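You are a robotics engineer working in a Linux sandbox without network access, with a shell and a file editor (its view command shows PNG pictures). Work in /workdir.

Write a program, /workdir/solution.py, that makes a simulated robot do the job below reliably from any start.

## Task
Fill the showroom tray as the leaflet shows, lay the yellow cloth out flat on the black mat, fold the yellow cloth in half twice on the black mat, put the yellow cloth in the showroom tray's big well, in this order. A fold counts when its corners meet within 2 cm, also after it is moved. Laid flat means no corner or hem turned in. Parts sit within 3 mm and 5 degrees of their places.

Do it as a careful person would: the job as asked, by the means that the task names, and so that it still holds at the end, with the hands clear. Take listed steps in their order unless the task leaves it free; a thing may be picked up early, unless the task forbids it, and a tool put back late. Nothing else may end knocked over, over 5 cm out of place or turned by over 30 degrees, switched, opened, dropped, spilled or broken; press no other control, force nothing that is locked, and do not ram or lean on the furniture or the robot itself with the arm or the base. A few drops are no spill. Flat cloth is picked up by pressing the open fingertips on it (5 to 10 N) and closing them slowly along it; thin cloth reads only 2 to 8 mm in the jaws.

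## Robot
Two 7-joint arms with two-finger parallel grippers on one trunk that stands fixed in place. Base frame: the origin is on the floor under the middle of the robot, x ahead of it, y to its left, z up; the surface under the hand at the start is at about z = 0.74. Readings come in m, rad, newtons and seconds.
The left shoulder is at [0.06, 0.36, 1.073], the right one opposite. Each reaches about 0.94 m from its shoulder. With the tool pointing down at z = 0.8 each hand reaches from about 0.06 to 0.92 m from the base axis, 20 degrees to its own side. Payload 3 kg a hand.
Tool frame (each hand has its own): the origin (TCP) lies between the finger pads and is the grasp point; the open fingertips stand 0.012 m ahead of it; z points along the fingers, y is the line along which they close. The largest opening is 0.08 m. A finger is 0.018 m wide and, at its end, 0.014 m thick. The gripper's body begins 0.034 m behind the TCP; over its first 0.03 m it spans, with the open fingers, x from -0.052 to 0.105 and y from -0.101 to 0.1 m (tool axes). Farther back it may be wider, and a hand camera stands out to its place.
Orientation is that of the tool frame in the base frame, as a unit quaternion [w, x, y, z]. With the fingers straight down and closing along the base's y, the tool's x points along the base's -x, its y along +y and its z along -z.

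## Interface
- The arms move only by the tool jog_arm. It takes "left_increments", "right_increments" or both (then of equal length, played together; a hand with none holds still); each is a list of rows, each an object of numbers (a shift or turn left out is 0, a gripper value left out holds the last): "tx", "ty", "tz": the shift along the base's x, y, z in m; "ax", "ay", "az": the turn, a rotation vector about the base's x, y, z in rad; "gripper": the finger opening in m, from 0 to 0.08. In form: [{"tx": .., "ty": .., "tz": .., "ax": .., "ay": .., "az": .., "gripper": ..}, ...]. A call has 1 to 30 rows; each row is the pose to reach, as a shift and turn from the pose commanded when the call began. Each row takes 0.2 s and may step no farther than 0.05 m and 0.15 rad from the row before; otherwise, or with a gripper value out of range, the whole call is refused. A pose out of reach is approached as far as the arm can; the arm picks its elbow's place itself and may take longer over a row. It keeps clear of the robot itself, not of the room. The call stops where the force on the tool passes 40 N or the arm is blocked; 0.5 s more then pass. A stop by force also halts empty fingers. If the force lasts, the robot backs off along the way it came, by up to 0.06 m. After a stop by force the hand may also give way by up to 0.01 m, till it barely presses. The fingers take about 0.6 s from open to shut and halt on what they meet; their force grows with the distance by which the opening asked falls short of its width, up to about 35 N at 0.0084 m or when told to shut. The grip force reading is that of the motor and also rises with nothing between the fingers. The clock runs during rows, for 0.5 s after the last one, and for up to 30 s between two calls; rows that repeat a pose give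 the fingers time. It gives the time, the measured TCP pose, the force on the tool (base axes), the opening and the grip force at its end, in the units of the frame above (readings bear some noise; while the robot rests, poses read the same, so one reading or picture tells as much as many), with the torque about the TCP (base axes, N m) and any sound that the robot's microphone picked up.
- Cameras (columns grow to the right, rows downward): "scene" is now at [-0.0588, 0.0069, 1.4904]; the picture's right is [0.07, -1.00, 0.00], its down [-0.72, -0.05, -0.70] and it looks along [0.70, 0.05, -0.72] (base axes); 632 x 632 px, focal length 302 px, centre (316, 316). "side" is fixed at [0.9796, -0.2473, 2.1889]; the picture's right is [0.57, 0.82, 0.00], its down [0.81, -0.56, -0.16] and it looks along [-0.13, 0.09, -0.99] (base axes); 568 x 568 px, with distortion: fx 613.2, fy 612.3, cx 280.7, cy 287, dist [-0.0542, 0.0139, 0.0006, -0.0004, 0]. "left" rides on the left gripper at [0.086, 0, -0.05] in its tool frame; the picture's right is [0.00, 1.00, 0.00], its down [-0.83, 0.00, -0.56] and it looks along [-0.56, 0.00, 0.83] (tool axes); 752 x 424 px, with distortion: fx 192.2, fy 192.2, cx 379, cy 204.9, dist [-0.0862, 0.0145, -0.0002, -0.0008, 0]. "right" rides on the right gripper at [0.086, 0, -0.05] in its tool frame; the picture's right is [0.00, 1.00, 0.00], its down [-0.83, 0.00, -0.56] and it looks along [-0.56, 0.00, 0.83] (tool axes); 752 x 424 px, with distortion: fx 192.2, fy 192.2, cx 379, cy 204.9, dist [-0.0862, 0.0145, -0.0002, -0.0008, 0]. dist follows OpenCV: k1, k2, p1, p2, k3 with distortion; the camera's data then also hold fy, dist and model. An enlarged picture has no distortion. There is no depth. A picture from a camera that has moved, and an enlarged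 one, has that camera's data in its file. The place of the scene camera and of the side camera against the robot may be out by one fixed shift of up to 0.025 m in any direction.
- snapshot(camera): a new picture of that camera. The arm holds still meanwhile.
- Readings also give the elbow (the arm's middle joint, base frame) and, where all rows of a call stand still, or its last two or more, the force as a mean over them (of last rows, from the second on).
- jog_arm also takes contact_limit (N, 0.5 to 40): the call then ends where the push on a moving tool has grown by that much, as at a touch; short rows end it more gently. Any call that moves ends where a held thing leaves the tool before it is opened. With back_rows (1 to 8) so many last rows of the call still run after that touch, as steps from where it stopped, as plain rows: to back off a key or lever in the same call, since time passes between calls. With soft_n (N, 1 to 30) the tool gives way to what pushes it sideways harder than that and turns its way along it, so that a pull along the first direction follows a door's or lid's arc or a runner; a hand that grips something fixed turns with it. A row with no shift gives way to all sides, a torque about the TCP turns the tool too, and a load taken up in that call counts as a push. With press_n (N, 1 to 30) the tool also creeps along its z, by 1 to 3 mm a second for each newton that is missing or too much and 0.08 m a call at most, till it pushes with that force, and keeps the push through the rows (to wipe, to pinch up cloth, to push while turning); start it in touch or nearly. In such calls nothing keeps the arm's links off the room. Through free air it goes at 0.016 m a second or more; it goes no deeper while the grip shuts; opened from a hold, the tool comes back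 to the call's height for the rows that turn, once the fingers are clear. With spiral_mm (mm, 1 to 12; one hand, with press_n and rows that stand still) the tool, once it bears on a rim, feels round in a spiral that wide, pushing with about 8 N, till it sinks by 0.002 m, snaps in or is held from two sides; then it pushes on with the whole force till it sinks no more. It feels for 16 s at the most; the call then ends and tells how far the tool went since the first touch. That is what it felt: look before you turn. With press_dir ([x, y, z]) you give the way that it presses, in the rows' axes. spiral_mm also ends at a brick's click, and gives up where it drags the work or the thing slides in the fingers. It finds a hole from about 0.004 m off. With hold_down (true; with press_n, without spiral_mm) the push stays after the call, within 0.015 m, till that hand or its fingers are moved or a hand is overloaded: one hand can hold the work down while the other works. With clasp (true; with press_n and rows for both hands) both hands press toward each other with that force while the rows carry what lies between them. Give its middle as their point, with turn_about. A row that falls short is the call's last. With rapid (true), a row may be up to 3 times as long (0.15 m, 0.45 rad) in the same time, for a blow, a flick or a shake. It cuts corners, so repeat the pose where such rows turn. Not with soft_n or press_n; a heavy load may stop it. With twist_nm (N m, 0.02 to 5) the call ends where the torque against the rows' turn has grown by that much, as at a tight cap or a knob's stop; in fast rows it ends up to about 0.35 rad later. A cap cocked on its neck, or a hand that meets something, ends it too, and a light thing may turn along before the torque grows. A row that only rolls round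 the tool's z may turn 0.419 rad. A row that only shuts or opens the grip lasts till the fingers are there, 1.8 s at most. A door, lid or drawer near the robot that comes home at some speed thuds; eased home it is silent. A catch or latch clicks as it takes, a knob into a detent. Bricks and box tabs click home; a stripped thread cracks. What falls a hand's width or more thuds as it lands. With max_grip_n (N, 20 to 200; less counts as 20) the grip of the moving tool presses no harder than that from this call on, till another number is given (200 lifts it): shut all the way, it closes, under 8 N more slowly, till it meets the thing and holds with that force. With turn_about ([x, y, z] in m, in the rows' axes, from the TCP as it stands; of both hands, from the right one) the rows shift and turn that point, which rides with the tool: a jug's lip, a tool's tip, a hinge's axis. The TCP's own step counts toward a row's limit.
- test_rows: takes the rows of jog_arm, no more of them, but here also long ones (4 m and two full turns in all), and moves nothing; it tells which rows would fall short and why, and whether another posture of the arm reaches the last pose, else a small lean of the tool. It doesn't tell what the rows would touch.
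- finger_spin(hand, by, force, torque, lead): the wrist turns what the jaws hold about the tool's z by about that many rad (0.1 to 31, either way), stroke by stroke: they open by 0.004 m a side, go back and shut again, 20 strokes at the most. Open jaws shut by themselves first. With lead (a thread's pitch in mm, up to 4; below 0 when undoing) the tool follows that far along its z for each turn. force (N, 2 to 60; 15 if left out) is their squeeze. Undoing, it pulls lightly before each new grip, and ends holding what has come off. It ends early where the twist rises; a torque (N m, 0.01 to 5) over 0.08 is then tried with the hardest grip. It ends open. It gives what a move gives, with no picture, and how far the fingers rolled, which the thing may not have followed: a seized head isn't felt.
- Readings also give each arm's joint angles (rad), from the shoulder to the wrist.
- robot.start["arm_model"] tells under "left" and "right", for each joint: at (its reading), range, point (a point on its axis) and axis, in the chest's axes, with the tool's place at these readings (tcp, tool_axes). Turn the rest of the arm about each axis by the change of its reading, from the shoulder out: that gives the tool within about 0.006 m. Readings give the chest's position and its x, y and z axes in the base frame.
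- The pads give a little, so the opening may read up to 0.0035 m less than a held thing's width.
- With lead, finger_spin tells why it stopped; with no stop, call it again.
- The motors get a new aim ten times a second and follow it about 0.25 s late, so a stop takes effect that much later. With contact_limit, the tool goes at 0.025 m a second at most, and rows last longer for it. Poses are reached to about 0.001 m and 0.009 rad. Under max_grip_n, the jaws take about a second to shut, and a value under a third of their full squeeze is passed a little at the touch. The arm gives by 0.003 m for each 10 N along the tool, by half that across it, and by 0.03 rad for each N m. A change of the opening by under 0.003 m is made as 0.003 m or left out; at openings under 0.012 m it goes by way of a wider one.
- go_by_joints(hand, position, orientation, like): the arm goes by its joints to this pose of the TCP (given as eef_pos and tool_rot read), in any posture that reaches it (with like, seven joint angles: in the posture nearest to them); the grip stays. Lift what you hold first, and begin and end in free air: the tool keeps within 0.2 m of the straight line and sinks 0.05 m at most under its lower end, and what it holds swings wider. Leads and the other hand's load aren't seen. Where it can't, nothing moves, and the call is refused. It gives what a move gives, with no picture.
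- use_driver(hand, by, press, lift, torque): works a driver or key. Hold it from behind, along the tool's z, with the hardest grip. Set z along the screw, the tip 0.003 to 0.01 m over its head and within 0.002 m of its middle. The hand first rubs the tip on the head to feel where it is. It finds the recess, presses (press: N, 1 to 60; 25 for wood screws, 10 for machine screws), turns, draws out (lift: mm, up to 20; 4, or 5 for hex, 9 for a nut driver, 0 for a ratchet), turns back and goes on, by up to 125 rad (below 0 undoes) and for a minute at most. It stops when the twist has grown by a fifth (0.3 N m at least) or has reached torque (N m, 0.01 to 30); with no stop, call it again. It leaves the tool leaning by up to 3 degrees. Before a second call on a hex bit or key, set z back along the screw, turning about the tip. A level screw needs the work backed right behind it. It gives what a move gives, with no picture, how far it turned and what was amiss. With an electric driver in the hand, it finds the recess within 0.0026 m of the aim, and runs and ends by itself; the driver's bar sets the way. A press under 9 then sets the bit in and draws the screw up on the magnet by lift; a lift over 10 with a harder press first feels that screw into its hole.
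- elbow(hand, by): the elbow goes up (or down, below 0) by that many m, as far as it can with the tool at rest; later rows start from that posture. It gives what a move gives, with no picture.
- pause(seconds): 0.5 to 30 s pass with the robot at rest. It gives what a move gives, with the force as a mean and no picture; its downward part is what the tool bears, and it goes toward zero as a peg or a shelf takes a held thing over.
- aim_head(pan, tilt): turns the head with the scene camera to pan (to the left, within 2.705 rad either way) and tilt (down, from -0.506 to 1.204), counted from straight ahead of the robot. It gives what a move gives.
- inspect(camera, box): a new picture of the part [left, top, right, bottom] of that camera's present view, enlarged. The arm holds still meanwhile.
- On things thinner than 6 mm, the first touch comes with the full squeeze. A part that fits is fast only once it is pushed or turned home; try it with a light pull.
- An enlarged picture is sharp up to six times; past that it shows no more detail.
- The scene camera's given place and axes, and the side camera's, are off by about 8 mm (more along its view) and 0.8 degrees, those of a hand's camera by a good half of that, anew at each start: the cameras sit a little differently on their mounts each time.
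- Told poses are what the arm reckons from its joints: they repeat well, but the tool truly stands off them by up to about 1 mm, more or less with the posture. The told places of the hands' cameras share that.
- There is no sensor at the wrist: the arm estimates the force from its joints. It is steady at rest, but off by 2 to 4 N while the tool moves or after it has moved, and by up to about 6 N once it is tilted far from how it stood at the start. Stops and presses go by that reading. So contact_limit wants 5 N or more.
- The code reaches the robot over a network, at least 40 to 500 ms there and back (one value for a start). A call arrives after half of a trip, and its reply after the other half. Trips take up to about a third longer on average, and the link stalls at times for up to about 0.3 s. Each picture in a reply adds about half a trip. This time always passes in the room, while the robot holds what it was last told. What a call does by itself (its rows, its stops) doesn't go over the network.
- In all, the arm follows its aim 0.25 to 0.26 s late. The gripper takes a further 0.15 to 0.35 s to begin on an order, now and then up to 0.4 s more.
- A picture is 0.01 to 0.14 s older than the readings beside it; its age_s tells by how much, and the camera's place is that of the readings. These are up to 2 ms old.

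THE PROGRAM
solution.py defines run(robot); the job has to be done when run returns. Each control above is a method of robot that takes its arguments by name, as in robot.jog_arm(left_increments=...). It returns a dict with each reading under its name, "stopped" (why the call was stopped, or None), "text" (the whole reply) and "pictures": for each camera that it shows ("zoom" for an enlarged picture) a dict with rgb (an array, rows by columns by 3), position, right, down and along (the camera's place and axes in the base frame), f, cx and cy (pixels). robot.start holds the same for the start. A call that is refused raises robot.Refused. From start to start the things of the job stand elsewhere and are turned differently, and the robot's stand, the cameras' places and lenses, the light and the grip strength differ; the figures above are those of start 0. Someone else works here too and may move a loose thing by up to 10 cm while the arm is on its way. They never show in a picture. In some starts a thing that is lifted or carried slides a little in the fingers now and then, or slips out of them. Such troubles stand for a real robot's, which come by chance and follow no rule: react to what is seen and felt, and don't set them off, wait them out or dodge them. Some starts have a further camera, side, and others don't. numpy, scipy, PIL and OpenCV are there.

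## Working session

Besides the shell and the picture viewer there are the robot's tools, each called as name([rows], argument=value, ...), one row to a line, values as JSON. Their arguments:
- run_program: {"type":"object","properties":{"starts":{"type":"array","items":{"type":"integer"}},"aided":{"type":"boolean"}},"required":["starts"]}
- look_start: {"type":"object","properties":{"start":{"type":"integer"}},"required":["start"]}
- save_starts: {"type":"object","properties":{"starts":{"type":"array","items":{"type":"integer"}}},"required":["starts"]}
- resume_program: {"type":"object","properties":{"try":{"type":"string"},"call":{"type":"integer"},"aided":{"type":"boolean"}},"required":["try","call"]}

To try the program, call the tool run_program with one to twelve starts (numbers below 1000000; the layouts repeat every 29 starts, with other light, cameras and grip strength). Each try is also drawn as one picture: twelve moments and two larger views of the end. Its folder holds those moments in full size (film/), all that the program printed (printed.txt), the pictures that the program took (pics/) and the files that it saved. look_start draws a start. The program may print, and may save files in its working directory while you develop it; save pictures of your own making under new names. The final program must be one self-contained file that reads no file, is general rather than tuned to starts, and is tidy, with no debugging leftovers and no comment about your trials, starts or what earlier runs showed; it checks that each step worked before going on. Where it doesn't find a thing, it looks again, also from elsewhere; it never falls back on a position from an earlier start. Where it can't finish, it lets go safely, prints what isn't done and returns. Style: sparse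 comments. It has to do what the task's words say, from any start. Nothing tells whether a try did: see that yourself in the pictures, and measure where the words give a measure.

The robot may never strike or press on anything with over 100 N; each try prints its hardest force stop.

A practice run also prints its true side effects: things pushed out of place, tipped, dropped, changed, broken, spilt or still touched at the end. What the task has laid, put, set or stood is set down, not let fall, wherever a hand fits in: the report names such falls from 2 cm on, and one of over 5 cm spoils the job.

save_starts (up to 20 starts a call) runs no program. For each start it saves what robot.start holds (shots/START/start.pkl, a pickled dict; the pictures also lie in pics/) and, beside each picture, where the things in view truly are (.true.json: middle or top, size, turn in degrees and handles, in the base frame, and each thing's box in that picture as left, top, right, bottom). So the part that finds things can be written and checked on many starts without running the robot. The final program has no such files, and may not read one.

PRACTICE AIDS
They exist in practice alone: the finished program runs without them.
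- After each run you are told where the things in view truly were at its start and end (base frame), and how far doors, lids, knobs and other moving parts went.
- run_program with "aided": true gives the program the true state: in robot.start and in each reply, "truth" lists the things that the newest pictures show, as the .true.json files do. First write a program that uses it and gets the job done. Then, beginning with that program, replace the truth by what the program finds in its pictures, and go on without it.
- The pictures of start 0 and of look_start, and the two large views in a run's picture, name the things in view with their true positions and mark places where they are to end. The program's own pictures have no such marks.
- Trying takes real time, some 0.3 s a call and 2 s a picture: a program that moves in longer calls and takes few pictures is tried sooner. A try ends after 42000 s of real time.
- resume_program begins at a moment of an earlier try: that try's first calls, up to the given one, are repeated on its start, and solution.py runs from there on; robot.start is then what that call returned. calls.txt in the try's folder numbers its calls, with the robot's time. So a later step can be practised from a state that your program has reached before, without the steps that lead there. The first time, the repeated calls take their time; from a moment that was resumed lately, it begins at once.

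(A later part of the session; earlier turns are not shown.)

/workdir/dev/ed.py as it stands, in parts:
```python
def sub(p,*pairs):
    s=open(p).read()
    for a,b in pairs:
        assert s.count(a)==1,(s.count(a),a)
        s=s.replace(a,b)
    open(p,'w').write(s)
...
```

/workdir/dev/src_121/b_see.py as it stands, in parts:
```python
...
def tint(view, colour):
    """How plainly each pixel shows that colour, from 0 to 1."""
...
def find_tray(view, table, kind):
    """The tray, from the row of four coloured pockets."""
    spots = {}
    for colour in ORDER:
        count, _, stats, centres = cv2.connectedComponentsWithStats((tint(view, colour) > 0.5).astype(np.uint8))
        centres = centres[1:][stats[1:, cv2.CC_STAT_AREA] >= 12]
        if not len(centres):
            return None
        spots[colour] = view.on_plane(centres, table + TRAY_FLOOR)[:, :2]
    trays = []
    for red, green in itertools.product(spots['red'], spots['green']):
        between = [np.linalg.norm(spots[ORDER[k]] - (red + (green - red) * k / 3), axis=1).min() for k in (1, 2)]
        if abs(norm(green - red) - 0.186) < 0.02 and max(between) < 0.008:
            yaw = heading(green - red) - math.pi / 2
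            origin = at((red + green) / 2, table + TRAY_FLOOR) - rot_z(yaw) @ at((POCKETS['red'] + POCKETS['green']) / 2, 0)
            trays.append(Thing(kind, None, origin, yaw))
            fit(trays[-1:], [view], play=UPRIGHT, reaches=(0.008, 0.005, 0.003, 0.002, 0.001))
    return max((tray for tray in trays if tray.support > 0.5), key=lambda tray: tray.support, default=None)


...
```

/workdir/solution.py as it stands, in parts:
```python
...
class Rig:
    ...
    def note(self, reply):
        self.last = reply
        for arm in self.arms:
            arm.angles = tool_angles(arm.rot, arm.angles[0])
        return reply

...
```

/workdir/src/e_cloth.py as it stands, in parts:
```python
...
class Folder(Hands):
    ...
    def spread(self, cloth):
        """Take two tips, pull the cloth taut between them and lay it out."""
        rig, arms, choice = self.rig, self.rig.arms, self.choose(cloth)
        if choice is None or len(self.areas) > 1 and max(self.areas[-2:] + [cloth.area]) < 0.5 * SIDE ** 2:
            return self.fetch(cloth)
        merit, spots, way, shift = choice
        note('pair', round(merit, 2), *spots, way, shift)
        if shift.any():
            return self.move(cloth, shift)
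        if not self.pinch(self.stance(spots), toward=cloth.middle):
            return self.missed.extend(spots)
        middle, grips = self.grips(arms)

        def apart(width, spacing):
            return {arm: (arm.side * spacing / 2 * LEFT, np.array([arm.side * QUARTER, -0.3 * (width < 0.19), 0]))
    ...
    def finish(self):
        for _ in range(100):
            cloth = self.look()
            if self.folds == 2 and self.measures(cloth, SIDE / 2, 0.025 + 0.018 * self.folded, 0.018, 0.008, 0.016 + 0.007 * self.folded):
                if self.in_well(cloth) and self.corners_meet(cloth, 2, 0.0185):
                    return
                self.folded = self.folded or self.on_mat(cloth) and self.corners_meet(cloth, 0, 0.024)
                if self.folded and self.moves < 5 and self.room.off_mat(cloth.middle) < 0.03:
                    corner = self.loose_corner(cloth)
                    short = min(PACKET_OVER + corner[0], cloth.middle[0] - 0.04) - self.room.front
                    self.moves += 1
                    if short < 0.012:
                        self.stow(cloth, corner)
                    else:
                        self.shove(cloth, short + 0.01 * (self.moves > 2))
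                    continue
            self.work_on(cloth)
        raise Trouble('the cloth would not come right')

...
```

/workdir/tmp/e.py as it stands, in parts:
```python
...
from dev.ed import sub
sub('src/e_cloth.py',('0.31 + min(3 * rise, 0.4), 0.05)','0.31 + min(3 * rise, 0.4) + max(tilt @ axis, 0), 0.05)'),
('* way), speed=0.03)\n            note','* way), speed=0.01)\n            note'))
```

```bash
cd /workdir; python3 - <<'E'
import sys; sys.path.insert(0,'dev')
from ed import sub
sub('src/b_see.py',("        count, _, stats, centres = cv2.connectedComponentsWithStats((tint(view, colour) > 0.5).astype(np.uint8))","        stats, centres = cv2.connectedComponentsWithStats((tint(view, colour) > 0.5).astype(np.uint8))[2:]"))
sub('src/e_cloth.py',("        merit, spots, way, shift = choice\n        note('pair', round(merit, 2),","        spots, way, shift = choice[1:]\n        note('pair', round(choice[0], 2),"),("for _ in range(100):","for _ in range(120):"))
E
python3 dev/final.py; python3 dev/lint.py; sed -n 1,340p solution.py
```

```text
2384 lines
173         self.rig.note(reply)
189         self.note(robot.start)
194     def note(self, reply):
204         return self.note(self.robot.jog_arm(**{f'{a.name}_increments': r for a, r in rows.items()}, **options))
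207         self.note(self.robot.pause(seconds=seconds))
213                 self.note(self.robot.elbow(hand=arm.name, by=0.25))
2382         print(f"Not done: {'; '.join(left)} ({trouble})")
2383 lines; longest 139
"""Fill the showroom tray, lay the cloth flat, fold it twice and put it in the big well."""
import collections
import copy
import itertools
import math

import cv2
import numpy as np
from scipy import ndimage, optimize
from scipy.spatial.transform import Rotation

UP = np.array([0.0, 0.0, 1.0])
TIP = 0.012


class Trouble(Exception):
    """A step failed and could not be made good."""


def norm(v):
    return float(np.linalg.norm(v))


def unit(v):
    return np.asarray(v, float) / max(norm(v), 1e-12)


def wrap(a, period=2 * math.pi):
    return (a + period / 2) % period - period / 2


def heading(v):
    return math.atan2(v[1], v[0])


def along(a):
    return np.array([math.cos(a), math.sin(a)])


def perp(v):
    return np.array([-v[1], v[0]])


def at(xy, z):
    return np.array([xy[0], xy[1], z], float)


def lattice(*axes):
    return np.array(list(itertools.product(*axes)), float)


def rot_z(a):
    c, s = math.cos(a), math.sin(a)
    return np.array([[c, -s, 0], [s, c, 0], [0, 0, 1.0]])


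def rot_vec(v):
    return cv2.Rodrigues(np.asarray(v, float))[0]


def tool_rot(angles):
    """Yaw of the camera side, pitch of the fingers toward that side, roll along the jaws."""
    euler = np.reshape(angles, (-1, 3)) * [1, -1, 1] + [0, 0, math.pi]
    return Rotation.from_euler('ZYX', euler).as_matrix().reshape(*np.shape(angles), 3)


def row_count(change, speed):
    return max(1, math.ceil(max(norm(change[:3]) / (0.2 * speed), np.abs(change[3:]).sum() / 0.135)))


def moved(pose, shift, up=0.0):
    return pose + np.r_[shift, up, 0, 0, 0]


def raised(pose, by):
    return moved(pose, (0, 0), by)


def level(pose, z):
    return raised(pose, z - pose[2])


def tool_angles(rot, near_yaw):
    yaw = math.atan2(rot[1, 0], rot[0, 0])
    return np.array([near_yaw + wrap(yaw - near_yaw), math.asin(np.clip(rot[2, 0], -1, 1)),
                     math.atan2(-rot[2, 1], -rot[2, 2])])


# ---------------------------------------------------------------- arms

class Arm:
    def __init__(self, rig, name):
        self.rig, self.name = rig, name
        self.side = 1 if name == 'left' else -1
        model = rig.robot.start['arm_model'][name]
        points = np.array(model['point'])
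        self.shoulder = points[0] + rig.robot.start['chest position']
        self.stretch = norm(points[3] - points[0]) + norm(points[4] - points[3])
        tool_z = np.array(model['tool_axes'])[:, 2]
        hand = np.array(model['tcp']) - points[5]
        self.hand_length = abs(float(hand @ tool_z))
        self.hand_offset = math.sqrt(hand @ hand - self.hand_length ** 2)
        self.angles = np.array([self.side * math.pi, 0, 0])
        self.opening = 0.08

    def read(self, key):
        return self.rig.last[f'{self.name}_{key}']

    @property
    def pos(self):
        return np.array(self.read('eef_pos'))

    @property
    def rot(self):
        w, x, y, z = self.read('tool_rot')
        return Rotation.from_quat([x, y, z, w]).as_matrix()

    @property
    def width(self):
        return self.read('grip_width')

    @property
    def pose(self):
        return np.r_[self.pos, self.angles]

    @property
    def lost(self):
        """Whether the last move ended because the held thing left this hand."""
        reason = self.rig.last['stopped'] or ''
        return 'left the tool' in reason and f'{self.name} hand' in reason

    def azimuth(self, p):
        out = np.asarray(p)[..., :2] - self.shoulder[:2]
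        return np.arctan2(out[..., 1], out[..., 0])

    def wrist(self, poses):
        axis = tool_rot(poses[..., 3:])[..., 2]
        back = poses[..., :3] - self.hand_length * axis
        out = back - self.shoulder
        out = out - (out * axis).sum(-1, keepdims=True) * axis
        return back - self.hand_offset * out / np.linalg.norm(out, axis=-1, keepdims=True)

    def slack(self, poses):
        """Reach to spare at these poses (position and angles), in m; below 0 also past the wrist's range."""
        poses = np.asarray(poses, float)
        turn = self.side * (poses[..., 3] - self.azimuth(poses))
        spare = self.stretch - np.linalg.norm(self.wrist(poses) - self.shoulder, axis=-1)
        return np.where((turn < -0.35) | (turn > 5.0), -1.0, spare)

    def bend(self, poses):
        """About how far the wrist is bent down at these poses; where it comes straight, the elbow swings out."""
        poses = np.asarray(poses, float)
        out = self.wrist(poses) - self.shoulder
        far = np.linalg.norm(out, axis=-1)
        forearm = np.arccos(-out[..., 2] / far) - np.arccos(np.minimum(far / self.stretch, 1))
        return forearm - poses[..., 4] * np.cos(poses[..., 3] - self.azimuth(poses))

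    def unwrap(self, poses):
        """The same poses, their yaws turned into the wrist's range."""
        poses = np.array(poses, float)
        azimuth = self.azimuth(poses)
        poses[..., 3] = azimuth + self.side * ((self.side * (poses[..., 3] - azimuth) + 0.8) % (2 * math.pi) - 0.8)
        return poses

    def settle(self, pose):
        """Go to a pose in free air by the joints, into the plain elbow-up posture."""
        p, angles, azimuth = pose[:3], pose[3:], self.azimuth(pose)
        x, y, z, w = Rotation.from_matrix(tool_rot(angles)).as_quat()
        like = [-self.side * azimuth, 0.6, 0, 1.6, 0, 1.0, self.side * (angles[0] - azimuth) - math.pi]
        reply = self.rig.robot.go_by_joints(hand=self.name, position=[float(v) for v in p],
                                            orientation=[w, x, y, z], like=[float(v) for v in like])
        self.angles = np.array(angles, float)
        self.rig.note(reply)

    def go(self, *stops, **options):
        return self.rig.go({self: stops}, **options)

    def grip(self, opening, rows=3, **options):
        self.opening = opening
        return self.rig.jog({self: [{'gripper': opening}] * rows}, **options)


class Rig:
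    def __init__(self, robot):
        self.robot = robot
        self.last = robot.start
        self.left, self.right = Arm(self, 'left'), Arm(self, 'right')
        self.arms = (self.left, self.right)
        self.note(robot.start)
        self.head = Camera(self, 'scene')
        for arm in self.arms:
            arm.camera = Camera(self, arm.name, arm)

    def note(self, reply):
        self.last = reply
        for arm in self.arms:
            arm.angles = tool_angles(arm.rot, arm.angles[0])
        return reply

    def other(self, arm):
        return self.left if arm is self.right else self.right

    def jog(self, rows, **options):
        return self.note(self.robot.jog_arm(**{f'{a.name}_increments': r for a, r in rows.items()}, **options))

    def pause(self, seconds):
        self.note(self.robot.pause(seconds=seconds))

    def go(self, stops, speed=0.22, opening=None, **options):
        """Move each arm through its poses, in step with the other; tell whether they got there."""
        for arm in stops:
            if arm.read('elbow')[2] < arm.shoulder[2] - 0.1:
                self.note(self.robot.elbow(hand=arm.name, by=0.25))
        path = {arm: [arm.pose] for arm in stops}
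        for ends in zip(*stops.values()):
            count = max(row_count(end - path[arm][-1], speed) for arm, end in zip(stops, ends))
            for arm, end in zip(stops, ends):
                path[arm] += list(np.linspace(path[arm][-1], end, count + 1)[1:])
        total = len(next(iter(path.values()))) - 1
        done = 0
        while done < total:
            count = min(30, total - done)
            while any(abs(path[a][done + k][3] - path[a][done][3]) > 2.6 for a in path for k in range(count + 1)):
                count -= 1
            rows = {arm: self.rows(arm, path[arm][done:done + count + 1], opening) for arm in path}
            reply = self.jog(rows, **options)
            if reply['stopped'] or 'out of reach' in reply['text']:
                return False
            done += count
        return True

    @staticmethod
    def rows(arm, poses, opening):
        p0, r0 = arm.pos, arm.rot
        shift_lag = poses[0][:3] - p0
        turn_lag = Rotation.from_matrix(tool_rot(poses[0][3:]) @ r0.T).as_rotvec()
        if opening is not None:
            arm.opening = opening
        rows = []
        for k, pose in enumerate(poses[1:], 1):
            caught = min(1.0, k * 0.004 / max(norm(shift_lag), 1e-9), k * 0.01 / max(norm(turn_lag), 1e-9))
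            shift = pose[:3] - p0 - (1 - caught) * shift_lag
            turn = Rotation.from_matrix(tool_rot(pose[3:]) @ r0.T @ rot_vec((caught - 1) * turn_lag)).as_rotvec()
            row = dict(zip(('tx', 'ty', 'tz', 'ax', 'ay', 'az'), map(float, np.r_[shift, turn])))
            if opening is not None:
                row['gripper'] = float(opening)
            rows.append(row)
        return rows


# ---------------------------------------------------------------- cameras

class View:
    """One picture; its camera's told place is corrected by that camera's mount error."""

    def __init__(self, data, camera):
        self.rgb, self.camera = data['rgb'], camera
        self.told_pos = np.array(data['position'], float)
        u, _, vt = np.linalg.svd(np.array([data['right'], data['down'], data['along']], float).T)
        self.told_rot = u @ vt
        self.focal = np.array([data['f'], data.get('fy', data['f'])])
        self.centre = np.array([data['cx'], data['cy']]) - 0.5
        self.dist = np.array(data['dist'], float) if 'dist' in data else None
        self.size = np.array(self.rgb.shape[1::-1])
        self.hands = {arm.name: (arm.pos, arm.rot, arm.width) for arm in camera.rig.arms}
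        self.tints = {}

    def pose(self):
        mount = self.camera.mount
        return self.told_pos + self.told_rot @ mount[:3], self.told_rot @ rot_vec(mount[3:])

    @property
    def eye(self):
        return self.pose()[0]

    def project(self, points):
        pos, rot = self.pose()
        q = (np.asarray(points, float) - pos) @ rot
        xy = q[..., :2] / np.maximum(q[..., 2:], 1e-3)
        if self.dist is not None:
            k1, k2, p1, p2, k3 = self.dist
            x, y = xy[..., 0], xy[..., 1]
            r2 = x * x + y * y
            k = 1 + r2 * (k1 + r2 * (k2 + r2 * k3))
            xy = np.stack([x * k + 2 * p1 * x * y + p2 * (r2 + 2 * x * x),
                           y * k + p1 * (r2 + 2 * y * y) + 2 * p2 * x * y], -1)
        return xy * self.focal + self.centre

    def rays(self, pixels):
        pixels = np.asarray(pixels, float)
        xy = ((pixels - self.centre) / self.focal).reshape(-1, 1, 2)
        if self.dist is not None:
            xy = cv2.undistortPointsIter(xy, np.eye(3), self.dist, None, None,
                                         (cv2.TERM_CRITERIA_COUNT, 30, 0))
        return (np.c_[xy.reshape(-1, 2), np.ones(len(xy))] @ self.pose()[1].T).reshape(*pixels.shape[:-1], 3)

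    def on_plane(self, pixels, z):
        pos, rays = self.eye, self.rays(pixels)
        return pos + rays * (z - pos[2]) / rays[..., 2:]

    def sees(self, pixels, margin=0):
        return np.all((pixels >= margin) & (pixels <= self.size - 1 - margin), -1)


class Camera:
    def __init__(self, rig, name, arm=None):
        self.rig, self.name, self.arm = rig, name, arm
        self.mount = np.zeros(6)
        self.gain = np.ones(3)
        pictures = rig.robot.start['pictures']
        self.whole = View(pictures[name], self) if name in pictures else None

    def snap(self):
        self.whole = View(self.rig.robot.snapshot(camera=self.name)['pictures'][self.name], self)
        return self.whole

    def expected(self):
        """The last whole view, moved to where the camera is now."""
        view = copy.copy(self.whole or self.snap())
        if self.arm:
            pos, rot, _ = view.hands[self.name]
            turn = self.arm.rot @ rot.T
            view.told_pos, view.told_rot = self.arm.pos + turn @ (view.told_pos - pos), turn @ view.told_rot
        return view

    def zoom(self, points):
        """An enlarged picture that holds these points."""
        view = self.expected()
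        pixels = np.clip(view.project(np.reshape(points, (-1, 3))), 0, view.size)
        half = np.maximum(np.ptp(pixels, axis=0) / 2, view.size / 14)
        middle = np.clip((pixels.max(0) + pixels.min(0)) / 2, view.size / 14, view.size * 13 / 14)
        box = np.r_[np.maximum(middle - half, 0), np.minimum(middle + half, view.size)]
        reply = self.rig.robot.inspect(camera=self.name, box=[int(v) for v in box])
        return View(reply['pictures']['zoom'], self)


def cube(centre, half):
    return np.asarray(centre) + np.array(list(itertools.product((-1, 1), repeat=3))) * half
```

run_program(starts=[223,224,225,226,227,228,229,230,231,232,233,243], aided=false)

```text
start 223: the program ran to its end; ended at 1275 s after 567 calls; force stops 0; side effects: none; picture: runs/122_start223/film.png
truly, at the start (base frame, m): small cleaner bottle middle [0.598, 0.01, 0.78], turned -155.0 degrees; round watch charger middle [0.768, 0.085, 0.746], turned -138.0 degrees; green watch head middle [0.703, -0.141, 0.745], turned -83.0 degrees; green strap pack middle [0.654, 0.029, 0.772], turned -132.0 degrees; round watch charger middle [0.858, -0.157, 0.746], turned -86.0 degrees; purple watch head middle [0.834, -0.031, 0.745], turned 91.0 degrees; purple strap pack middle [0.711, 0.017, 0.772], turned -56.0 degrees; round watch charger middle [0.768, -0.138, 0.746], turned -101.0 degrees; orange watch head middle [0.544, -0.14, 0.745], turned 128.0 degrees; orange strap pack middle [0.638, -0.068, 0.772], turned -26.0 degrees; round watch charger middle [0.718, -0.067, 0.746], turned 160.0 degrees; red watch head middle [0.635, -0.155, 0.745], turned -91.0 degrees; red strap pack middle [0.551, -0.065, 0.772], turned 56.0 degrees; yellow cloth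 middle [0.68, 0.281, 0.759], its own corners [[0.649, 0.38, 0.743], [0.652, 0.3, 0.745], [0.694, 0.147, 0.743], [0.603, 0.269, 0.747]], 27% lying open; black mat top [0.73, 0.29, 0.742], turned -90.0 degrees; showroom tray's big well top [0.638, -0.285, 0.748], turned -90.0 degrees
truly, at the end (base frame, m): small cleaner bottle middle [0.848, -0.426, 0.788], turned -157.0 degrees; round watch charger middle [0.848, -0.375, 0.754], turned 146.0 degrees; green watch head middle [0.77, -0.232, 0.753], turned -90.0 degrees; green strap pack middle [0.573, -0.42, 0.78], turned -90.0 degrees; round watch charger middle [0.848, -0.325, 0.754], turned -169.0 degrees; purple watch head middle [0.77, -0.294, 0.753], turned -90.0 degrees; purple strap pack middle [0.618, -0.421, 0.78], turned -90.0 degrees; round watch charger middle [0.848, -0.224, 0.754], turned -102.0 degrees; orange watch head middle [0.769, -0.356, 0.753], turned -90.0 degrees; orange strap pack middle [0.662, -0.421, 0.78], turned -90.0 degrees; round watch charger middle [0.848, -0.275, 0.754], turned -21.0 degrees; red watch head middle [0.77, -0.419, 0.753], turned -90.0 degrees; red strap pack middle [0.706, -0.421, 0.78], turned 90.0 degrees; yellow cloth middle [0.642, -0.299, 0.756], its own corners [[0.704, -0.236, 0.756], [0.689, -0.246, 0.752], [0.703, -0.226, 0.749], [0.701, -0.235, 0.756]], 24% lying open; black mat top [0.73, 0.29, 0.742], turned -90.0 degrees; showroom tray's big well top [0.638, -0.285, 0.748], turned -90.0 degrees

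start 224: the program ran to its end; ended at 881 s after 461 calls; force stops 0; side effects: none; picture: runs/122_start224/film.png
truly, at the start (base frame, m): small cleaner bottle middle [0.742, -0.017, 0.78], turned 33.0 degrees; round watch charger middle [0.571, -0.168, 0.746], turned -113.0 degrees; green watch head middle [0.761, -0.086, 0.745], turned -78.0 degrees; green strap pack middle [0.816, -0.079, 0.772], turned -71.0 degrees; round watch charger middle [0.767, 0.041, 0.746], turned -17.0 degrees; purple watch head middle [0.664, -0.057, 0.745], turned 109.0 degrees; purple strap pack middle [0.62, 0.008, 0.772], turned -17.0 degrees; round watch charger middle [0.636, -0.16, 0.746], turned -120.0 degrees; orange watch head middle [0.827, -0.192, 0.745], turned -23.0 degrees; orange strap pack middle [0.907, -0.106, 0.772], turned 129.0 degrees; round watch charger middle [0.865, -0.001, 0.746], turned -57.0 degrees; red watch head middle [0.598, -0.077, 0.745], turned 132.0 degrees; red strap pack middle [0.542, 0.002, 0.772], turned -85.0 degrees; yellow cloth middle [0.678, 0.229, 0.76], its own corners [[0.709, 0.329, 0.743], [0.675, 0.242, 0.743], [0.61, 0.116, 0.743], [0.606, 0.24, 0.743]], 23% lying open; black mat top [0.73, 0.24, 0.742], turned -90.0 degrees; showroom tray's big well top [0.638, -0.335, 0.748], turned -90.0 degrees
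truly, at the end (base frame, m): small cleaner bottle middle [0.848, -0.474, 0.788], turned 33.0 degrees; round watch charger middle [0.849, -0.326, 0.754], turned -112.0 degrees; green watch head middle [0.771, -0.282, 0.753], turned -90.0 degrees; green strap pack middle [0.574, -0.469, 0.78], turned -90.0 degrees; round watch charger middle [0.847, -0.374, 0.754], turned -62.0 degrees; purple watch head middle [0.77, -0.344, 0.753], turned -90.0 degrees; purple strap pack middle [0.618, -0.471, 0.78], turned -90.0 degrees; round watch charger middle [0.848, -0.274, 0.754], turned -123.0 degrees; orange watch head middle [0.77, -0.406, 0.753], turned -90.0 degrees; orange strap pack middle [0.662, -0.47, 0.78], turned 90.0 degrees; round watch charger middle [0.848, -0.425, 0.754], turned -117.0 degrees; red watch head middle [0.77, -0.468, 0.753], turned -90.0 degrees; red strap pack middle [0.707, -0.469, 0.78], turned -90.0 degrees; yellow cloth middle [0.65, -0.343, 0.758], its own corners [[0.688, -0.261, 0.749], [0.691, -0.266, 0.749], [0.694, -0.27, 0.751], [0.688, -0.27, 0.751]], 25% lying open; black mat top [0.73, 0.24, 0.742], turned -90.0 degrees; showroom tray's big well top [0.638, -0.335, 0.748], turned -90.0 degrees

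start 225: the program ran to its end; ended at 927 s after 503 calls; force stops 0; side effects: none; picture: runs/122_start225/film.png
truly, at the start (base frame, m): small cleaner bottle middle [0.666, 0.041, 0.78], turned -139.0 degrees; round watch charger middle [0.658, -0.027, 0.746], turned -67.0 degrees; green watch head middle [0.725, -0.191, 0.745], turned -82.0 degrees; green strap pack middle [0.531, 0.086, 0.773], turned 43.0 degrees; round watch charger middle [0.655, -0.112, 0.746], turned 177.0 degrees; purple watch head middle [0.84, -0.003, 0.745], turned -85.0 degrees; purple strap pack middle [0.74, -0.036, 0.772], turned 12.0 degrees; round watch charger middle [0.771, 0.038, 0.746], turned 48.0 degrees; orange watch head middle [0.607, -0.168, 0.745], turned 177.0 degrees; orange strap pack middle [0.562, -0.091, 0.772], turned 5.0 degrees; round watch charger middle [0.803, -0.153, 0.746], turned 164.0 degrees; red watch head middle [0.79, -0.093, 0.745], turned 156.0 degrees; red strap pack middle [0.548, -0.003, 0.772], turned 29.0 degrees; yellow cloth middle [0.697, 0.241, 0.76], its own corners [[0.687, 0.341, 0.743], [0.678, 0.256, 0.745], [0.68, 0.109, 0.743], [0.628, 0.239, 0.744]], 26% lying open; black mat top [0.73, 0.24, 0.742], turned -90.0 degrees; showroom tray's big well top [0.638, -0.335, 0.748], turned -90.0 degrees
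truly, at the end (base frame, m): small cleaner bottle middle [0.848, -0.475, 0.788], turned -139.0 degrees; round watch charger middle [0.848, -0.425, 0.754], turned 68.0 degrees; green watch head middle [0.77, -0.283, 0.753], turned -90.0 degrees; green strap pack middle [0.574, -0.471, 0.78], turned 90.0 degrees; round watch charger middle [0.847, -0.325, 0.754], turned 147.0 degrees; purple watch head middle [0.77, -0.345, 0.753], turned -90.0 degrees; purple strap pack middle [0.618, -0.47, 0.78], turned 90.0 degrees; round watch charger middle [0.848, -0.376, 0.754], turned 2.0 degrees; orange watch head middle [0.77, -0.407, 0.753], turned -90.0 degrees; orange strap pack middle [0.661, -0.47, 0.78], turned 91.0 degrees; round watch charger middle [0.848, -0.274, 0.754], turned 167.0 degrees; red watch head middle [0.77, -0.468, 0.753], turned -91.0 degrees; red strap pack middle [0.706, -0.47, 0.78], turned 90.0 degrees; yellow cloth middle [0.647, -0.349, 0.756], its own corners [[0.7, -0.275, 0.756], [0.698, -0.284, 0.758], [0.7, -0.283, 0.758], [0.7, -0.284, 0.753]], 23% lying open; black mat top [0.73, 0.24, 0.742], turned -90.0 degrees; showroom tray's big well top [0.638, -0.335, 0.748], turned -90.0 degrees

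start 226: the program ran to its end; ended at 1253 s after 544 calls; force stops 0; side effects: none; picture: runs/122_start226/film.png
truly, at the start (base frame, m): small cleaner bottle middle [0.686, 0.108, 0.78], turned -72.0 degrees; round watch charger middle [0.819, 0.111, 0.746], turned -140.0 degrees; green watch head middle [0.72, -0.054, 0.745], turned -83.0 degrees; green strap pack middle [0.791, -0.029, 0.772], turned -110.0 degrees; round watch charger middle [0.589, -0.007, 0.746], turned -142.0 degrees; purple watch head middle [0.548, 0.068, 0.745], turned 46.0 degrees; purple strap pack middle [0.792, -0.101, 0.772], turned 18.0 degrees; round watch charger middle [0.548, 0.131, 0.746], turned -107.0 degrees; orange watch head middle [0.571, -0.089, 0.745], turned -85.0 degrees; orange strap pack middle [0.619, 0.083, 0.772], turned -1.0 degrees; round watch charger middle [0.748, 0.125, 0.746], turned 36.0 degrees; red watch head middle [0.648, -0.025, 0.745], turned 5.0 degrees; red strap pack middle [0.722, 0.029, 0.772], turned 134.0 degrees; yellow cloth middle [0.789, 0.355, 0.759], its own corners [[0.801, 0.447, 0.743], [0.78, 0.359, 0.743], [0.737, 0.233, 0.743], [0.715, 0.386, 0.748]], 29% lying open; black mat top [0.73, 0.34, 0.742], turned -90.0 degrees; showroom tray's big well top [0.638, -0.235, 0.748], turned -90.0 degrees
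truly, at the end (base frame, m): small cleaner bottle middle [0.847, -0.375, 0.788], turned -72.0 degrees; round watch charger middle [0.848, -0.276, 0.754], turned -65.0 degrees; green watch head middle [0.77, -0.182, 0.753], turned -90.0 degrees; green strap pack middle [0.573, -0.369, 0.78], turned -90.0 degrees; round watch charger middle [0.848, -0.225, 0.754], turned 157.0 degrees; purple watch head middle [0.77, -0.243, 0.753], turned -90.0 degrees; purple strap pack middle [0.619, -0.37, 0.78], turned 90.0 degrees; round watch charger middle [0.849, -0.176, 0.754], turned -62.0 degrees; orange watch head middle [0.77, -0.306, 0.753], turned -90.0 degrees; orange strap pack middle [0.662, -0.371, 0.78], turned 90.0 degrees; round watch charger middle [0.848, -0.326, 0.754], turned -65.0 degrees; red watch head middle [0.77, -0.368, 0.753], turned -90.0 degrees; red strap pack middle [0.706, -0.37, 0.78], turned 90.0 degrees; yellow cloth middle [0.652, -0.251, 0.757], its own corners [[0.695, -0.174, 0.749], [0.69, -0.175, 0.75], [0.693, -0.173, 0.751], [0.697, -0.177, 0.754]], 22% lying open; black mat top [0.73, 0.34, 0.742], turned -90.0 degrees; showroom tray's big well top [0.638, -0.235, 0.748], turned -90.0 degrees

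start 227: the program ran to its end; ended at 1355 s after 688 calls; force stops 0; side effects: none; picture: runs/122_start227/film.png
truly, at the start (base frame, m): small cleaner bottle middle [0.65, -0.111, 0.78], turned 95.0 degrees; round watch charger middle [0.565, -0.222, 0.746], turned -15.0 degrees; green watch head middle [0.702, -0.288, 0.745], turned -81.0 degrees; green strap pack middle [0.747, -0.106, 0.772], turned -67.0 degrees; round watch charger middle [0.633, -0.275, 0.746], turned 111.0 degrees; purple watch head middle [0.849, -0.292, 0.745], turned -18.0 degrees; purple strap pack middle [0.891, -0.178, 0.772], turned -47.0 degrees; round watch charger middle [0.663, -0.19, 0.746], turned -28.0 degrees; orange watch head middle [0.56, -0.282, 0.745], turned -69.0 degrees; orange strap pack middle [0.767, -0.277, 0.772], turned 92.0 degrees; round watch charger middle [0.827, -0.146, 0.746], turned 34.0 degrees; red watch head middle [0.597, -0.058, 0.747], turned 113.0 degrees; red strap pack middle [0.593, -0.115, 0.772], turned 167.0 degrees; yellow cloth middle [0.781, 0.123, 0.76], its own corners [[0.769, 0.218, 0.743], [0.765, 0.137, 0.743], [0.765, 0.001, 0.743], [0.709, 0.136, 0.746]], 28% lying open; black mat top [0.73, 0.14, 0.742], turned -90.0 degrees; showroom tray's big well top [0.638, -0.435, 0.748], turned -90.0 degrees
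truly, at the end (base frame, m): small cleaner bottle middle [0.847, -0.575, 0.788], turned 94.0 degrees; round watch charger middle [0.848, -0.425, 0.754], turned 30.0 degrees; green watch head middle [0.77, -0.382, 0.753], turned -90.0 degrees; green strap pack middle [0.574, -0.571, 0.78], turned -90.0 degrees; round watch charger middle [0.848, -0.375, 0.754], turned 111.0 degrees; purple watch head middle [0.77, -0.443, 0.753], turned -90.0 degrees; purple strap pack middle [0.617, -0.57, 0.78], turned -90.0 degrees; round watch charger middle [0.848, -0.524, 0.754], turned 136.0 degrees; orange watch head middle [0.77, -0.506, 0.753], turned -90.0 degrees; orange strap pack middle [0.662, -0.57, 0.78], turned 90.0 degrees; round watch charger middle [0.848, -0.474, 0.754], turned 33.0 degrees; red watch head middle [0.77, -0.567, 0.753], turned -91.0 degrees; red strap pack middle [0.706, -0.57, 0.78], turned 90.0 degrees; yellow cloth middle [0.65, -0.444, 0.757], its own corners [[0.695, -0.368, 0.75], [0.702, -0.369, 0.752], [0.701, -0.381, 0.75], [0.7, -0.387, 0.752]], 24% lying open; black mat top [0.73, 0.14, 0.742], turned -90.0 degrees; showroom tray's big well top [0.638, -0.435, 0.748], turned -90.0 degrees

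start 228: the program ran to its end; ended at 1157 s after 581 calls; force stops 0; side effects: none; picture: runs/122_start228/film.png
truly, at the start (base frame, m): small cleaner bottle middle [0.7, -0.139, 0.78], turned -57.0 degrees; round watch charger middle [0.719, -0.221, 0.746], turned -172.0 degrees; green watch head middle [0.711, -0.277, 0.745], turned -95.0 degrees; green strap pack middle [0.725, -0.078, 0.772], turned 103.0 degrees; round watch charger middle [0.537, -0.004, 0.748], turned 60.0 degrees; purple watch head middle [0.797, -0.142, 0.745], turned 11.0 degrees; purple strap pack middle [0.798, -0.236, 0.772], turned -89.0 degrees; round watch charger middle [0.656, -0.08, 0.746], turned -99.0 degrees; orange watch head middle [0.641, -0.168, 0.745], turned 11.0 degrees; orange strap pack middle [0.593, -0.121, 0.772], turned -97.0 degrees; round watch charger middle [0.864, -0.276, 0.746], turned -86.0 degrees; red watch head middle [0.534, -0.091, 0.745], turned 121.0 degrees; red strap pack middle [0.627, -0.306, 0.772], turned 40.0 degrees; yellow cloth middle [0.773, 0.19, 0.761], its own corners [[0.734, 0.28, 0.743], [0.747, 0.196, 0.743], [0.785, 0.069, 0.743], [0.702, 0.177, 0.755]], 26% lying open; black mat top [0.73, 0.14, 0.742], turned -90.0 degrees; showroom tray's big well top [0.638, -0.435, 0.748], turned -90.0 degrees
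truly, at the end (base frame, m): small cleaner bottle middle [0.847, -0.574, 0.788], turned -57.0 degrees; round watch charger middle [0.848, -0.475, 0.754], turned -171.0 degrees; green watch head middle [0.769, -0.381, 0.753], turned -90.0 degrees; green strap pack middle [0.574, -0.57, 0.78], turned -91.0 degrees; round watch charger middle [0.848, -0.375, 0.754], turned 59.0 degrees; purple watch head middle [0.77, -0.444, 0.753], turned -90.0 degrees; purple strap pack middle [0.619, -0.57, 0.78], turned -90.0 degrees; round watch charger middle [0.847, -0.524, 0.754], turned -145.0 degrees; orange watch head middle [0.77, -0.505, 0.753], turned -90.0 degrees; orange strap pack middle [0.661, -0.57, 0.78], turned -90.0 degrees; round watch charger middle [0.849, -0.425, 0.754], turned -131.0 degrees; red watch head middle [0.769, -0.567, 0.753], turned -90.0 degrees; red strap pack middle [0.706, -0.57, 0.78], turned 90.0 degrees; yellow cloth middle [0.642, -0.445, 0.756], its own corners [[0.699, -0.374, 0.755], [0.698, -0.379, 0.749], [0.695, -0.373, 0.752], [0.691, -0.374, 0.752]], 25% lying open; black mat top [0.73, 0.14, 0.742], turned -90.0 degrees; showroom tray's big well top [0.638, -0.435, 0.748], turned -90.0 degrees

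start 229: the program ran to its end; ended at 1504 s after 724 calls; force stops 0; side effects: none; picture: runs/122_start229/film.png
truly, at the start (base frame, m): small cleaner bottle middle [0.701, -0.055, 0.78], turned -106.0 degrees; round watch charger middle [0.576, -0.064, 0.746], turned -27.0 degrees; green watch head middle [0.777, -0.202, 0.745], turned -88.0 degrees; green strap pack middle [0.755, -0.131, 0.772], turned -57.0 degrees; round watch charger middle [0.569, 0.005, 0.746], turned 102.0 degrees; purple watch head middle [0.867, -0.16, 0.745], turned -2.0 degrees; purple strap pack middle [0.899, -0.082, 0.772], turned 169.0 degrees; round watch charger middle [0.708, 0.016, 0.746], turned -165.0 degrees; orange watch head middle [0.562, -0.191, 0.745], turned -78.0 degrees; orange strap pack middle [0.636, -0.083, 0.772], turned 155.0 degrees; round watch charger middle [0.757, -0.045, 0.746], turned -7.0 degrees; red watch head middle [0.684, -0.18, 0.745], turned -173.0 degrees; red strap pack middle [0.649, 0.01, 0.772], turned -20.0 degrees; yellow cloth middle [0.659, 0.226, 0.76], its own corners [[0.687, 0.312, 0.743], [0.657, 0.231, 0.743], [0.578, 0.117, 0.743], [0.585, 0.206, 0.771]], 22% lying open; black mat top [0.73, 0.24, 0.742], turned -90.0 degrees; showroom tray's big well top [0.638, -0.335, 0.748], turned -90.0 degrees
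truly, at the end (base frame, m): small cleaner bottle middle [0.847, -0.475, 0.788], turned -106.0 degrees; round watch charger middle [0.848, -0.326, 0.754], turned -56.0 degrees; green watch head middle [0.77, -0.282, 0.753], turned -91.0 degrees; green strap pack middle [0.574, -0.471, 0.78], turned -90.0 degrees; round watch charger middle [0.848, -0.275, 0.754], turned 101.0 degrees; purple watch head middle [0.77, -0.344, 0.753], turned -90.0 degrees; purple strap pack middle [0.618, -0.47, 0.78], turned 90.0 degrees; round watch charger middle [0.848, -0.375, 0.754], turned -165.0 degrees; orange watch head middle [0.771, -0.406, 0.753], turned -90.0 degrees; orange strap pack middle [0.662, -0.47, 0.78], turned -90.0 degrees; round watch charger middle [0.848, -0.425, 0.754], turned -7.0 degrees; red watch head middle [0.769, -0.468, 0.753], turned -90.0 degrees; red strap pack middle [0.706, -0.47, 0.78], turned -90.0 degrees; yellow cloth middle [0.638, -0.337, 0.754], its own corners [[0.707, -0.278, 0.749], [0.702, -0.275, 0.756], [0.703, -0.276, 0.755], [0.709, -0.281, 0.753]], 25% lying open; black mat top [0.73, 0.24, 0.742], turned -90.0 degrees; showroom tray's big well top [0.638, -0.335, 0.748], turned -90.0 degrees

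start 230: the program ran to its end; ended at 1184 s after 613 calls; force stops 0; side effects: none; picture: runs/122_start230/film.png
truly, at the start (base frame, m): small cleaner bottle middle [0.622, -0.062, 0.78], turned -131.0 degrees; round watch charger middle [0.571, -0.149, 0.746], turned -74.0 degrees; green watch head middle [0.717, -0.229, 0.745], turned -80.0 degrees; green strap pack middle [0.635, -0.139, 0.772], turned -131.0 degrees; round watch charger middle [0.556, -0.245, 0.746], turned 37.0 degrees; purple watch head middle [0.776, -0.231, 0.745], turned -90.0 degrees; purple strap pack middle [0.701, -0.113, 0.772], turned 24.0 degrees; round watch charger middle [0.545, -0.06, 0.746], turned -168.0 degrees; orange watch head middle [0.74, -0.039, 0.745], turned -77.0 degrees; orange strap pack middle [0.834, -0.064, 0.772], turned -169.0 degrees; round watch charger middle [0.845, -0.24, 0.746], turned -46.0 degrees; red watch head middle [0.759, -0.12, 0.745], turned 16.0 degrees; red strap pack middle [0.855, -0.145, 0.772], turned -58.0 degrees; yellow cloth middle [0.756, 0.193, 0.759], its own corners [[0.755, 0.293, 0.743], [0.739, 0.207, 0.744], [0.722, 0.073, 0.743], [0.679, 0.226, 0.748]], 29% lying open; black mat top [0.73, 0.19, 0.742], turned -90.0 degrees; showroom tray's big well top [0.638, -0.385, 0.748], turned -90.0 degrees
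truly, at the end (base frame, m): small cleaner bottle middle [0.849, -0.525, 0.788], turned -131.0 degrees; round watch charger middle [0.847, -0.474, 0.754], turned -134.0 degrees; green watch head middle [0.77, -0.332, 0.753], turned -91.0 degrees; green strap pack middle [0.575, -0.521, 0.78], turned -91.0 degrees; round watch charger middle [0.849, -0.375, 0.754], turned 36.0 degrees; purple watch head middle [0.771, -0.394, 0.753], turned -90.0 degrees; purple strap pack middle [0.618, -0.52, 0.78], turned 90.0 degrees; round watch charger middle [0.848, -0.325, 0.754], turned -168.0 degrees; orange watch head middle [0.77, -0.456, 0.753], turned -90.0 degrees; orange strap pack middle [0.663, -0.52, 0.78], turned 90.0 degrees; round watch charger middle [0.848, -0.425, 0.754], turned -136.0 degrees; red watch head middle [0.771, -0.518, 0.753], turned -91.0 degrees; red strap pack middle [0.706, -0.52, 0.78], turned -90.0 degrees; yellow cloth middle [0.641, -0.398, 0.758], its own corners [[0.699, -0.334, 0.751], [0.699, -0.337, 0.752], [0.698, -0.331, 0.749], [0.697, -0.333, 0.75]], 24% lying open; black mat top [0.73, 0.19, 0.742], turned -90.0 degrees; showroom tray's big well top [0.638, -0.385, 0.748], turned -90.0 degrees

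start 231: the program ran to its end; ended at 1096 s after 535 calls; force stops 0; side effects: none; picture: runs/122_start231/film.png
truly, at the start (base frame, m): small cleaner bottle middle [0.849, -0.009, 0.78], turned -65.0 degrees; round watch charger middle [0.699, -0.033, 0.746], turned -97.0 degrees; green watch head middle [0.722, -0.158, 0.745], turned -82.0 degrees; green strap pack middle [0.56, -0.077, 0.772], turned 112.0 degrees; round watch charger middle [0.669, 0.031, 0.746], turned 46.0 degrees; purple watch head middle [0.861, -0.133, 0.745], turned 51.0 degrees; purple strap pack middle [0.763, 0.022, 0.772], turned 109.0 degrees; round watch charger middle [0.661, -0.2, 0.746], turned 35.0 degrees; orange watch head middle [0.585, -0.196, 0.745], turned 136.0 degrees; orange strap pack middle [0.594, 0.005, 0.772], turned -8.0 degrees; round watch charger middle [0.637, -0.066, 0.746], turned -178.0 degrees; red watch head middle [0.783, -0.053, 0.745], turned 91.0 degrees; red strap pack middle [0.758, -0.107, 0.772], turned -10.0 degrees; yellow cloth middle [0.769, 0.234, 0.758], its own corners [[0.742, 0.334, 0.743], [0.755, 0.248, 0.744], [0.766, 0.098, 0.743], [0.69, 0.224, 0.744]], 30% lying open; black mat top [0.73, 0.24, 0.742], turned -90.0 degrees; showroom tray's big well top [0.638, -0.335, 0.748], turned -90.0 degrees
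truly, at the end (base frame, m): small cleaner bottle middle [0.848, -0.475, 0.788], turned -125.0 degrees; round watch charger middle [0.848, -0.325, 0.754], turned -127.0 degrees; green watch head middle [0.771, -0.282, 0.753], turned -90.0 degrees; green strap pack middle [0.574, -0.47, 0.78], turned 90.0 degrees; round watch charger middle [0.848, -0.425, 0.754], turned 51.0 degrees; purple watch head middle [0.771, -0.343, 0.753], turned -90.0 degrees; purple strap pack middle [0.618, -0.47, 0.78], turned 90.0 degrees; round watch charger middle [0.848, -0.275, 0.754], turned 36.0 degrees; orange watch head middle [0.771, -0.407, 0.753], turned -90.0 degrees; orange strap pack middle [0.662, -0.47, 0.78], turned 90.0 degrees; round watch charger middle [0.848, -0.375, 0.754], turned -28.0 degrees; red watch head middle [0.77, -0.468, 0.753], turned -90.0 degrees; red strap pack middle [0.706, -0.47, 0.78], turned -90.0 degrees; yellow cloth middle [0.642, -0.344, 0.755], its own corners [[0.701, -0.273, 0.749], [0.704, -0.273, 0.749], [0.695, -0.276, 0.751], [0.697, -0.287, 0.757]], 24% lying open; black mat top [0.73, 0.24, 0.742], turned -90.0 degrees; showroom tray's big well top [0.638, -0.335, 0.748], turned -90.0 degrees

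start 232: the program ran to its end; ended at 1118 s after 481 calls; force stops 0; side effects: none; picture: runs/122_start232/film.png
truly, at the start (base frame, m): small cleaner bottle middle [0.645, -0.198, 0.78], turned -129.0 degrees; round watch charger middle [0.862, -0.05, 0.746], turned 97.0 degrees; green watch head middle [0.747, -0.205, 0.745], turned -100.0 degrees; green strap pack middle [0.697, 0.03, 0.772], turned -19.0 degrees; round watch charger middle [0.663, -0.105, 0.746], turned -9.0 degrees; purple watch head middle [0.725, -0.14, 0.745], turned -1.0 degrees; purple strap pack middle [0.719, -0.044, 0.772], turned -171.0 degrees; round watch charger middle [0.812, 0.021, 0.746], turned 145.0 degrees; orange watch head middle [0.568, -0.189, 0.745], turned -154.0 degrees; orange strap pack middle [0.785, -0.127, 0.772], turned -156.0 degrees; round watch charger middle [0.634, -0.016, 0.746], turned -162.0 degrees; red watch head middle [0.561, -0.063, 0.745], turned 131.0 degrees; red strap pack middle [0.787, -0.056, 0.772], turned -68.0 degrees; yellow cloth middle [0.757, 0.263, 0.759], its own corners [[0.731, 0.367, 0.743], [0.724, 0.287, 0.743], [0.747, 0.14, 0.743], [0.69, 0.222, 0.756]], 25% lying open; black mat top [0.73, 0.24, 0.742], turned -90.0 degrees; showroom tray's big well top [0.638, -0.335, 0.748], turned -90.0 degrees
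truly, at the end (base frame, m): small cleaner bottle middle [0.848, -0.475, 0.788], turned -129.0 degrees; round watch charger middle [0.849, -0.425, 0.754], turned 7.0 degrees; green watch head middle [0.77, -0.282, 0.753], turned -90.0 degrees; green strap pack middle [0.574, -0.47, 0.78], turned -90.0 degrees; round watch charger middle [0.849, -0.325, 0.754], turned 6.0 degrees; purple watch head middle [0.77, -0.344, 0.753], turned -91.0 degrees; purple strap pack middle [0.618, -0.47, 0.78], turned 90.0 degrees; round watch charger middle [0.849, -0.374, 0.754], turned 86.0 degrees; orange watch head middle [0.77, -0.405, 0.753], turned -89.0 degrees; orange strap pack middle [0.663, -0.47, 0.78], turned -90.0 degrees; round watch charger middle [0.848, -0.274, 0.754], turned -162.0 degrees; red watch head middle [0.771, -0.467, 0.753], turned -90.0 degrees; red strap pack middle [0.706, -0.471, 0.78], turned -90.0 degrees; yellow cloth middle [0.642, -0.343, 0.754], its own corners [[0.692, -0.264, 0.749], [0.697, -0.277, 0.749], [0.699, -0.274, 0.752], [0.693, -0.278, 0.751]], 25% lying open; black mat top [0.73, 0.24, 0.742], turned -90.0 degrees; showroom tray's big well top [0.638, -0.335, 0.748], turned -90.0 degrees

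start 233: the program ran to its end; ended at 2118 s after 1005 calls; force stops 0; side effects: none; picture: runs/122_start233/film.png
truly, at the start (base frame, m): small cleaner bottle middle [0.679, 0.065, 0.78], turned 163.0 degrees; round watch charger middle [0.832, 0.011, 0.746], turned 148.0 degrees; green watch head middle [0.709, -0.142, 0.745], turned -85.0 degrees; green strap pack middle [0.742, -0.014, 0.772], turned -132.0 degrees; round watch charger middle [0.561, -0.092, 0.746], turned 47.0 degrees; purple watch head middle [0.871, -0.069, 0.745], turned -19.0 degrees; purple strap pack middle [0.59, 0.061, 0.772], turned -162.0 degrees; round watch charger middle [0.632, -0.087, 0.746], turned -157.0 degrees; orange watch head middle [0.645, -0.025, 0.745], turned 94.0 degrees; orange strap pack middle [0.863, -0.132, 0.772], turned 0.0 degrees; round watch charger middle [0.767, 0.049, 0.746], turned -39.0 degrees; red watch head middle [0.603, -0.156, 0.745], turned -119.0 degrees; red strap pack middle [0.539, 0.065, 0.772], turned -93.0 degrees; yellow cloth middle [0.74, 0.292, 0.757], its own corners [[0.699, 0.39, 0.743], [0.716, 0.303, 0.744], [0.758, 0.149, 0.743], [0.662, 0.289, 0.746]], 28% lying open; black mat top [0.73, 0.29, 0.742], turned -90.0 degrees; showroom tray's big well top [0.638, -0.285, 0.748], turned -90.0 degrees
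truly, at the end (base frame, m): small cleaner bottle middle [0.848, -0.426, 0.788], turned 164.0 degrees; round watch charger middle [0.847, -0.325, 0.754], turned 87.0 degrees; green watch head middle [0.77, -0.232, 0.753], turned -90.0 degrees; green strap pack middle [0.574, -0.42, 0.78], turned -90.0 degrees; round watch charger middle [0.848, -0.225, 0.754], turned 76.0 degrees; purple watch head middle [0.77, -0.294, 0.753], turned -90.0 degrees; purple strap pack middle [0.617, -0.42, 0.78], turned -90.0 degrees; round watch charger middle [0.848, -0.275, 0.754], turned -141.0 degrees; orange watch head middle [0.77, -0.356, 0.753], turned -90.0 degrees; orange strap pack middle [0.662, -0.421, 0.78], turned -90.0 degrees; round watch charger middle [0.847, -0.375, 0.754], turned -84.0 degrees; red watch head middle [0.77, -0.418, 0.753], turned -89.0 degrees; red strap pack middle [0.706, -0.42, 0.78], turned -90.0 degrees; yellow cloth middle [0.644, -0.289, 0.755], its own corners [[0.706, -0.226, 0.751], [0.705, -0.229, 0.752], [0.692, -0.218, 0.749], [0.694, -0.221, 0.749]], 22% lying open; black mat top [0.73, 0.29, 0.742], turned -90.0 degrees; showroom tray's big well top [0.638, -0.285, 0.748], turned -90.0 degrees

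start 243: the program ran to its end; ended at 1039 s after 510 calls; force stops 0; side effects: none; picture: runs/122_start243/film.png
truly, at the start (base frame, m): small cleaner bottle middle [0.755, -0.072, 0.78], turned 15.0 degrees; round watch charger middle [0.652, -0.127, 0.746], turned -147.0 degrees; green watch head middle [0.679, -0.202, 0.745], turned -105.0 degrees; green strap pack middle [0.595, -0.06, 0.772], turned 173.0 degrees; round watch charger middle [0.847, -0.204, 0.746], turned 52.0 degrees; purple watch head middle [0.848, -0.031, 0.745], turned -30.0 degrees; purple strap pack middle [0.683, 0.022, 0.772], turned -103.0 degrees; round watch charger middle [0.667, -0.052, 0.746], turned -122.0 degrees; orange watch head middle [0.596, -0.201, 0.745], turned -43.0 degrees; orange strap pack middle [0.821, -0.129, 0.772], turned -135.0 degrees; round watch charger middle [0.736, 0.004, 0.746], turned -23.0 degrees; red watch head middle [0.596, 0.019, 0.745], turned 115.0 degrees; red strap pack middle [0.881, -0.145, 0.772], turned 171.0 degrees; yellow cloth middle [0.765, 0.223, 0.76], its own corners [[0.766, 0.321, 0.743], [0.743, 0.246, 0.743], [0.748, 0.087, 0.743], [0.702, 0.25, 0.746]], 27% lying open; black mat top [0.73, 0.24, 0.742], turned -90.0 degrees; showroom tray's big well top [0.638, -0.335, 0.748], turned -90.0 degrees
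truly, at the end (base frame, m): small cleaner bottle middle [0.847, -0.475, 0.788], turned 15.0 degrees; round watch charger middle [0.848, -0.274, 0.754], turned 18.0 degrees; green watch head middle [0.77, -0.282, 0.753], turned -90.0 degrees; green strap pack middle [0.573, -0.469, 0.78], turned 89.0 degrees; round watch charger middle [0.848, -0.325, 0.754], turned -83.0 degrees; purple watch head middle [0.77, -0.344, 0.753], turned -90.0 degrees; purple strap pack middle [0.617, -0.47, 0.78], turned -90.0 degrees; round watch charger middle [0.848, -0.425, 0.754], turned -107.0 degrees; orange watch head middle [0.77, -0.406, 0.753], turned -90.0 degrees; orange strap pack middle [0.662, -0.47, 0.78], turned -90.0 degrees; round watch charger middle [0.848, -0.375, 0.754], turned -38.0 degrees; red watch head middle [0.77, -0.468, 0.753], turned -90.0 degrees; red strap pack middle [0.706, -0.47, 0.78], turned 89.0 degrees; yellow cloth middle [0.641, -0.34, 0.753], its own corners [[0.704, -0.272, 0.749], [0.707, -0.278, 0.749], [0.699, -0.274, 0.751], [0.702, -0.281, 0.753]], 25% lying open; black mat top [0.73, 0.24, 0.742], turned -90.0 degrees; showroom tray's big well top [0.638, -0.335, 0.748], turned -90.0 degrees
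```

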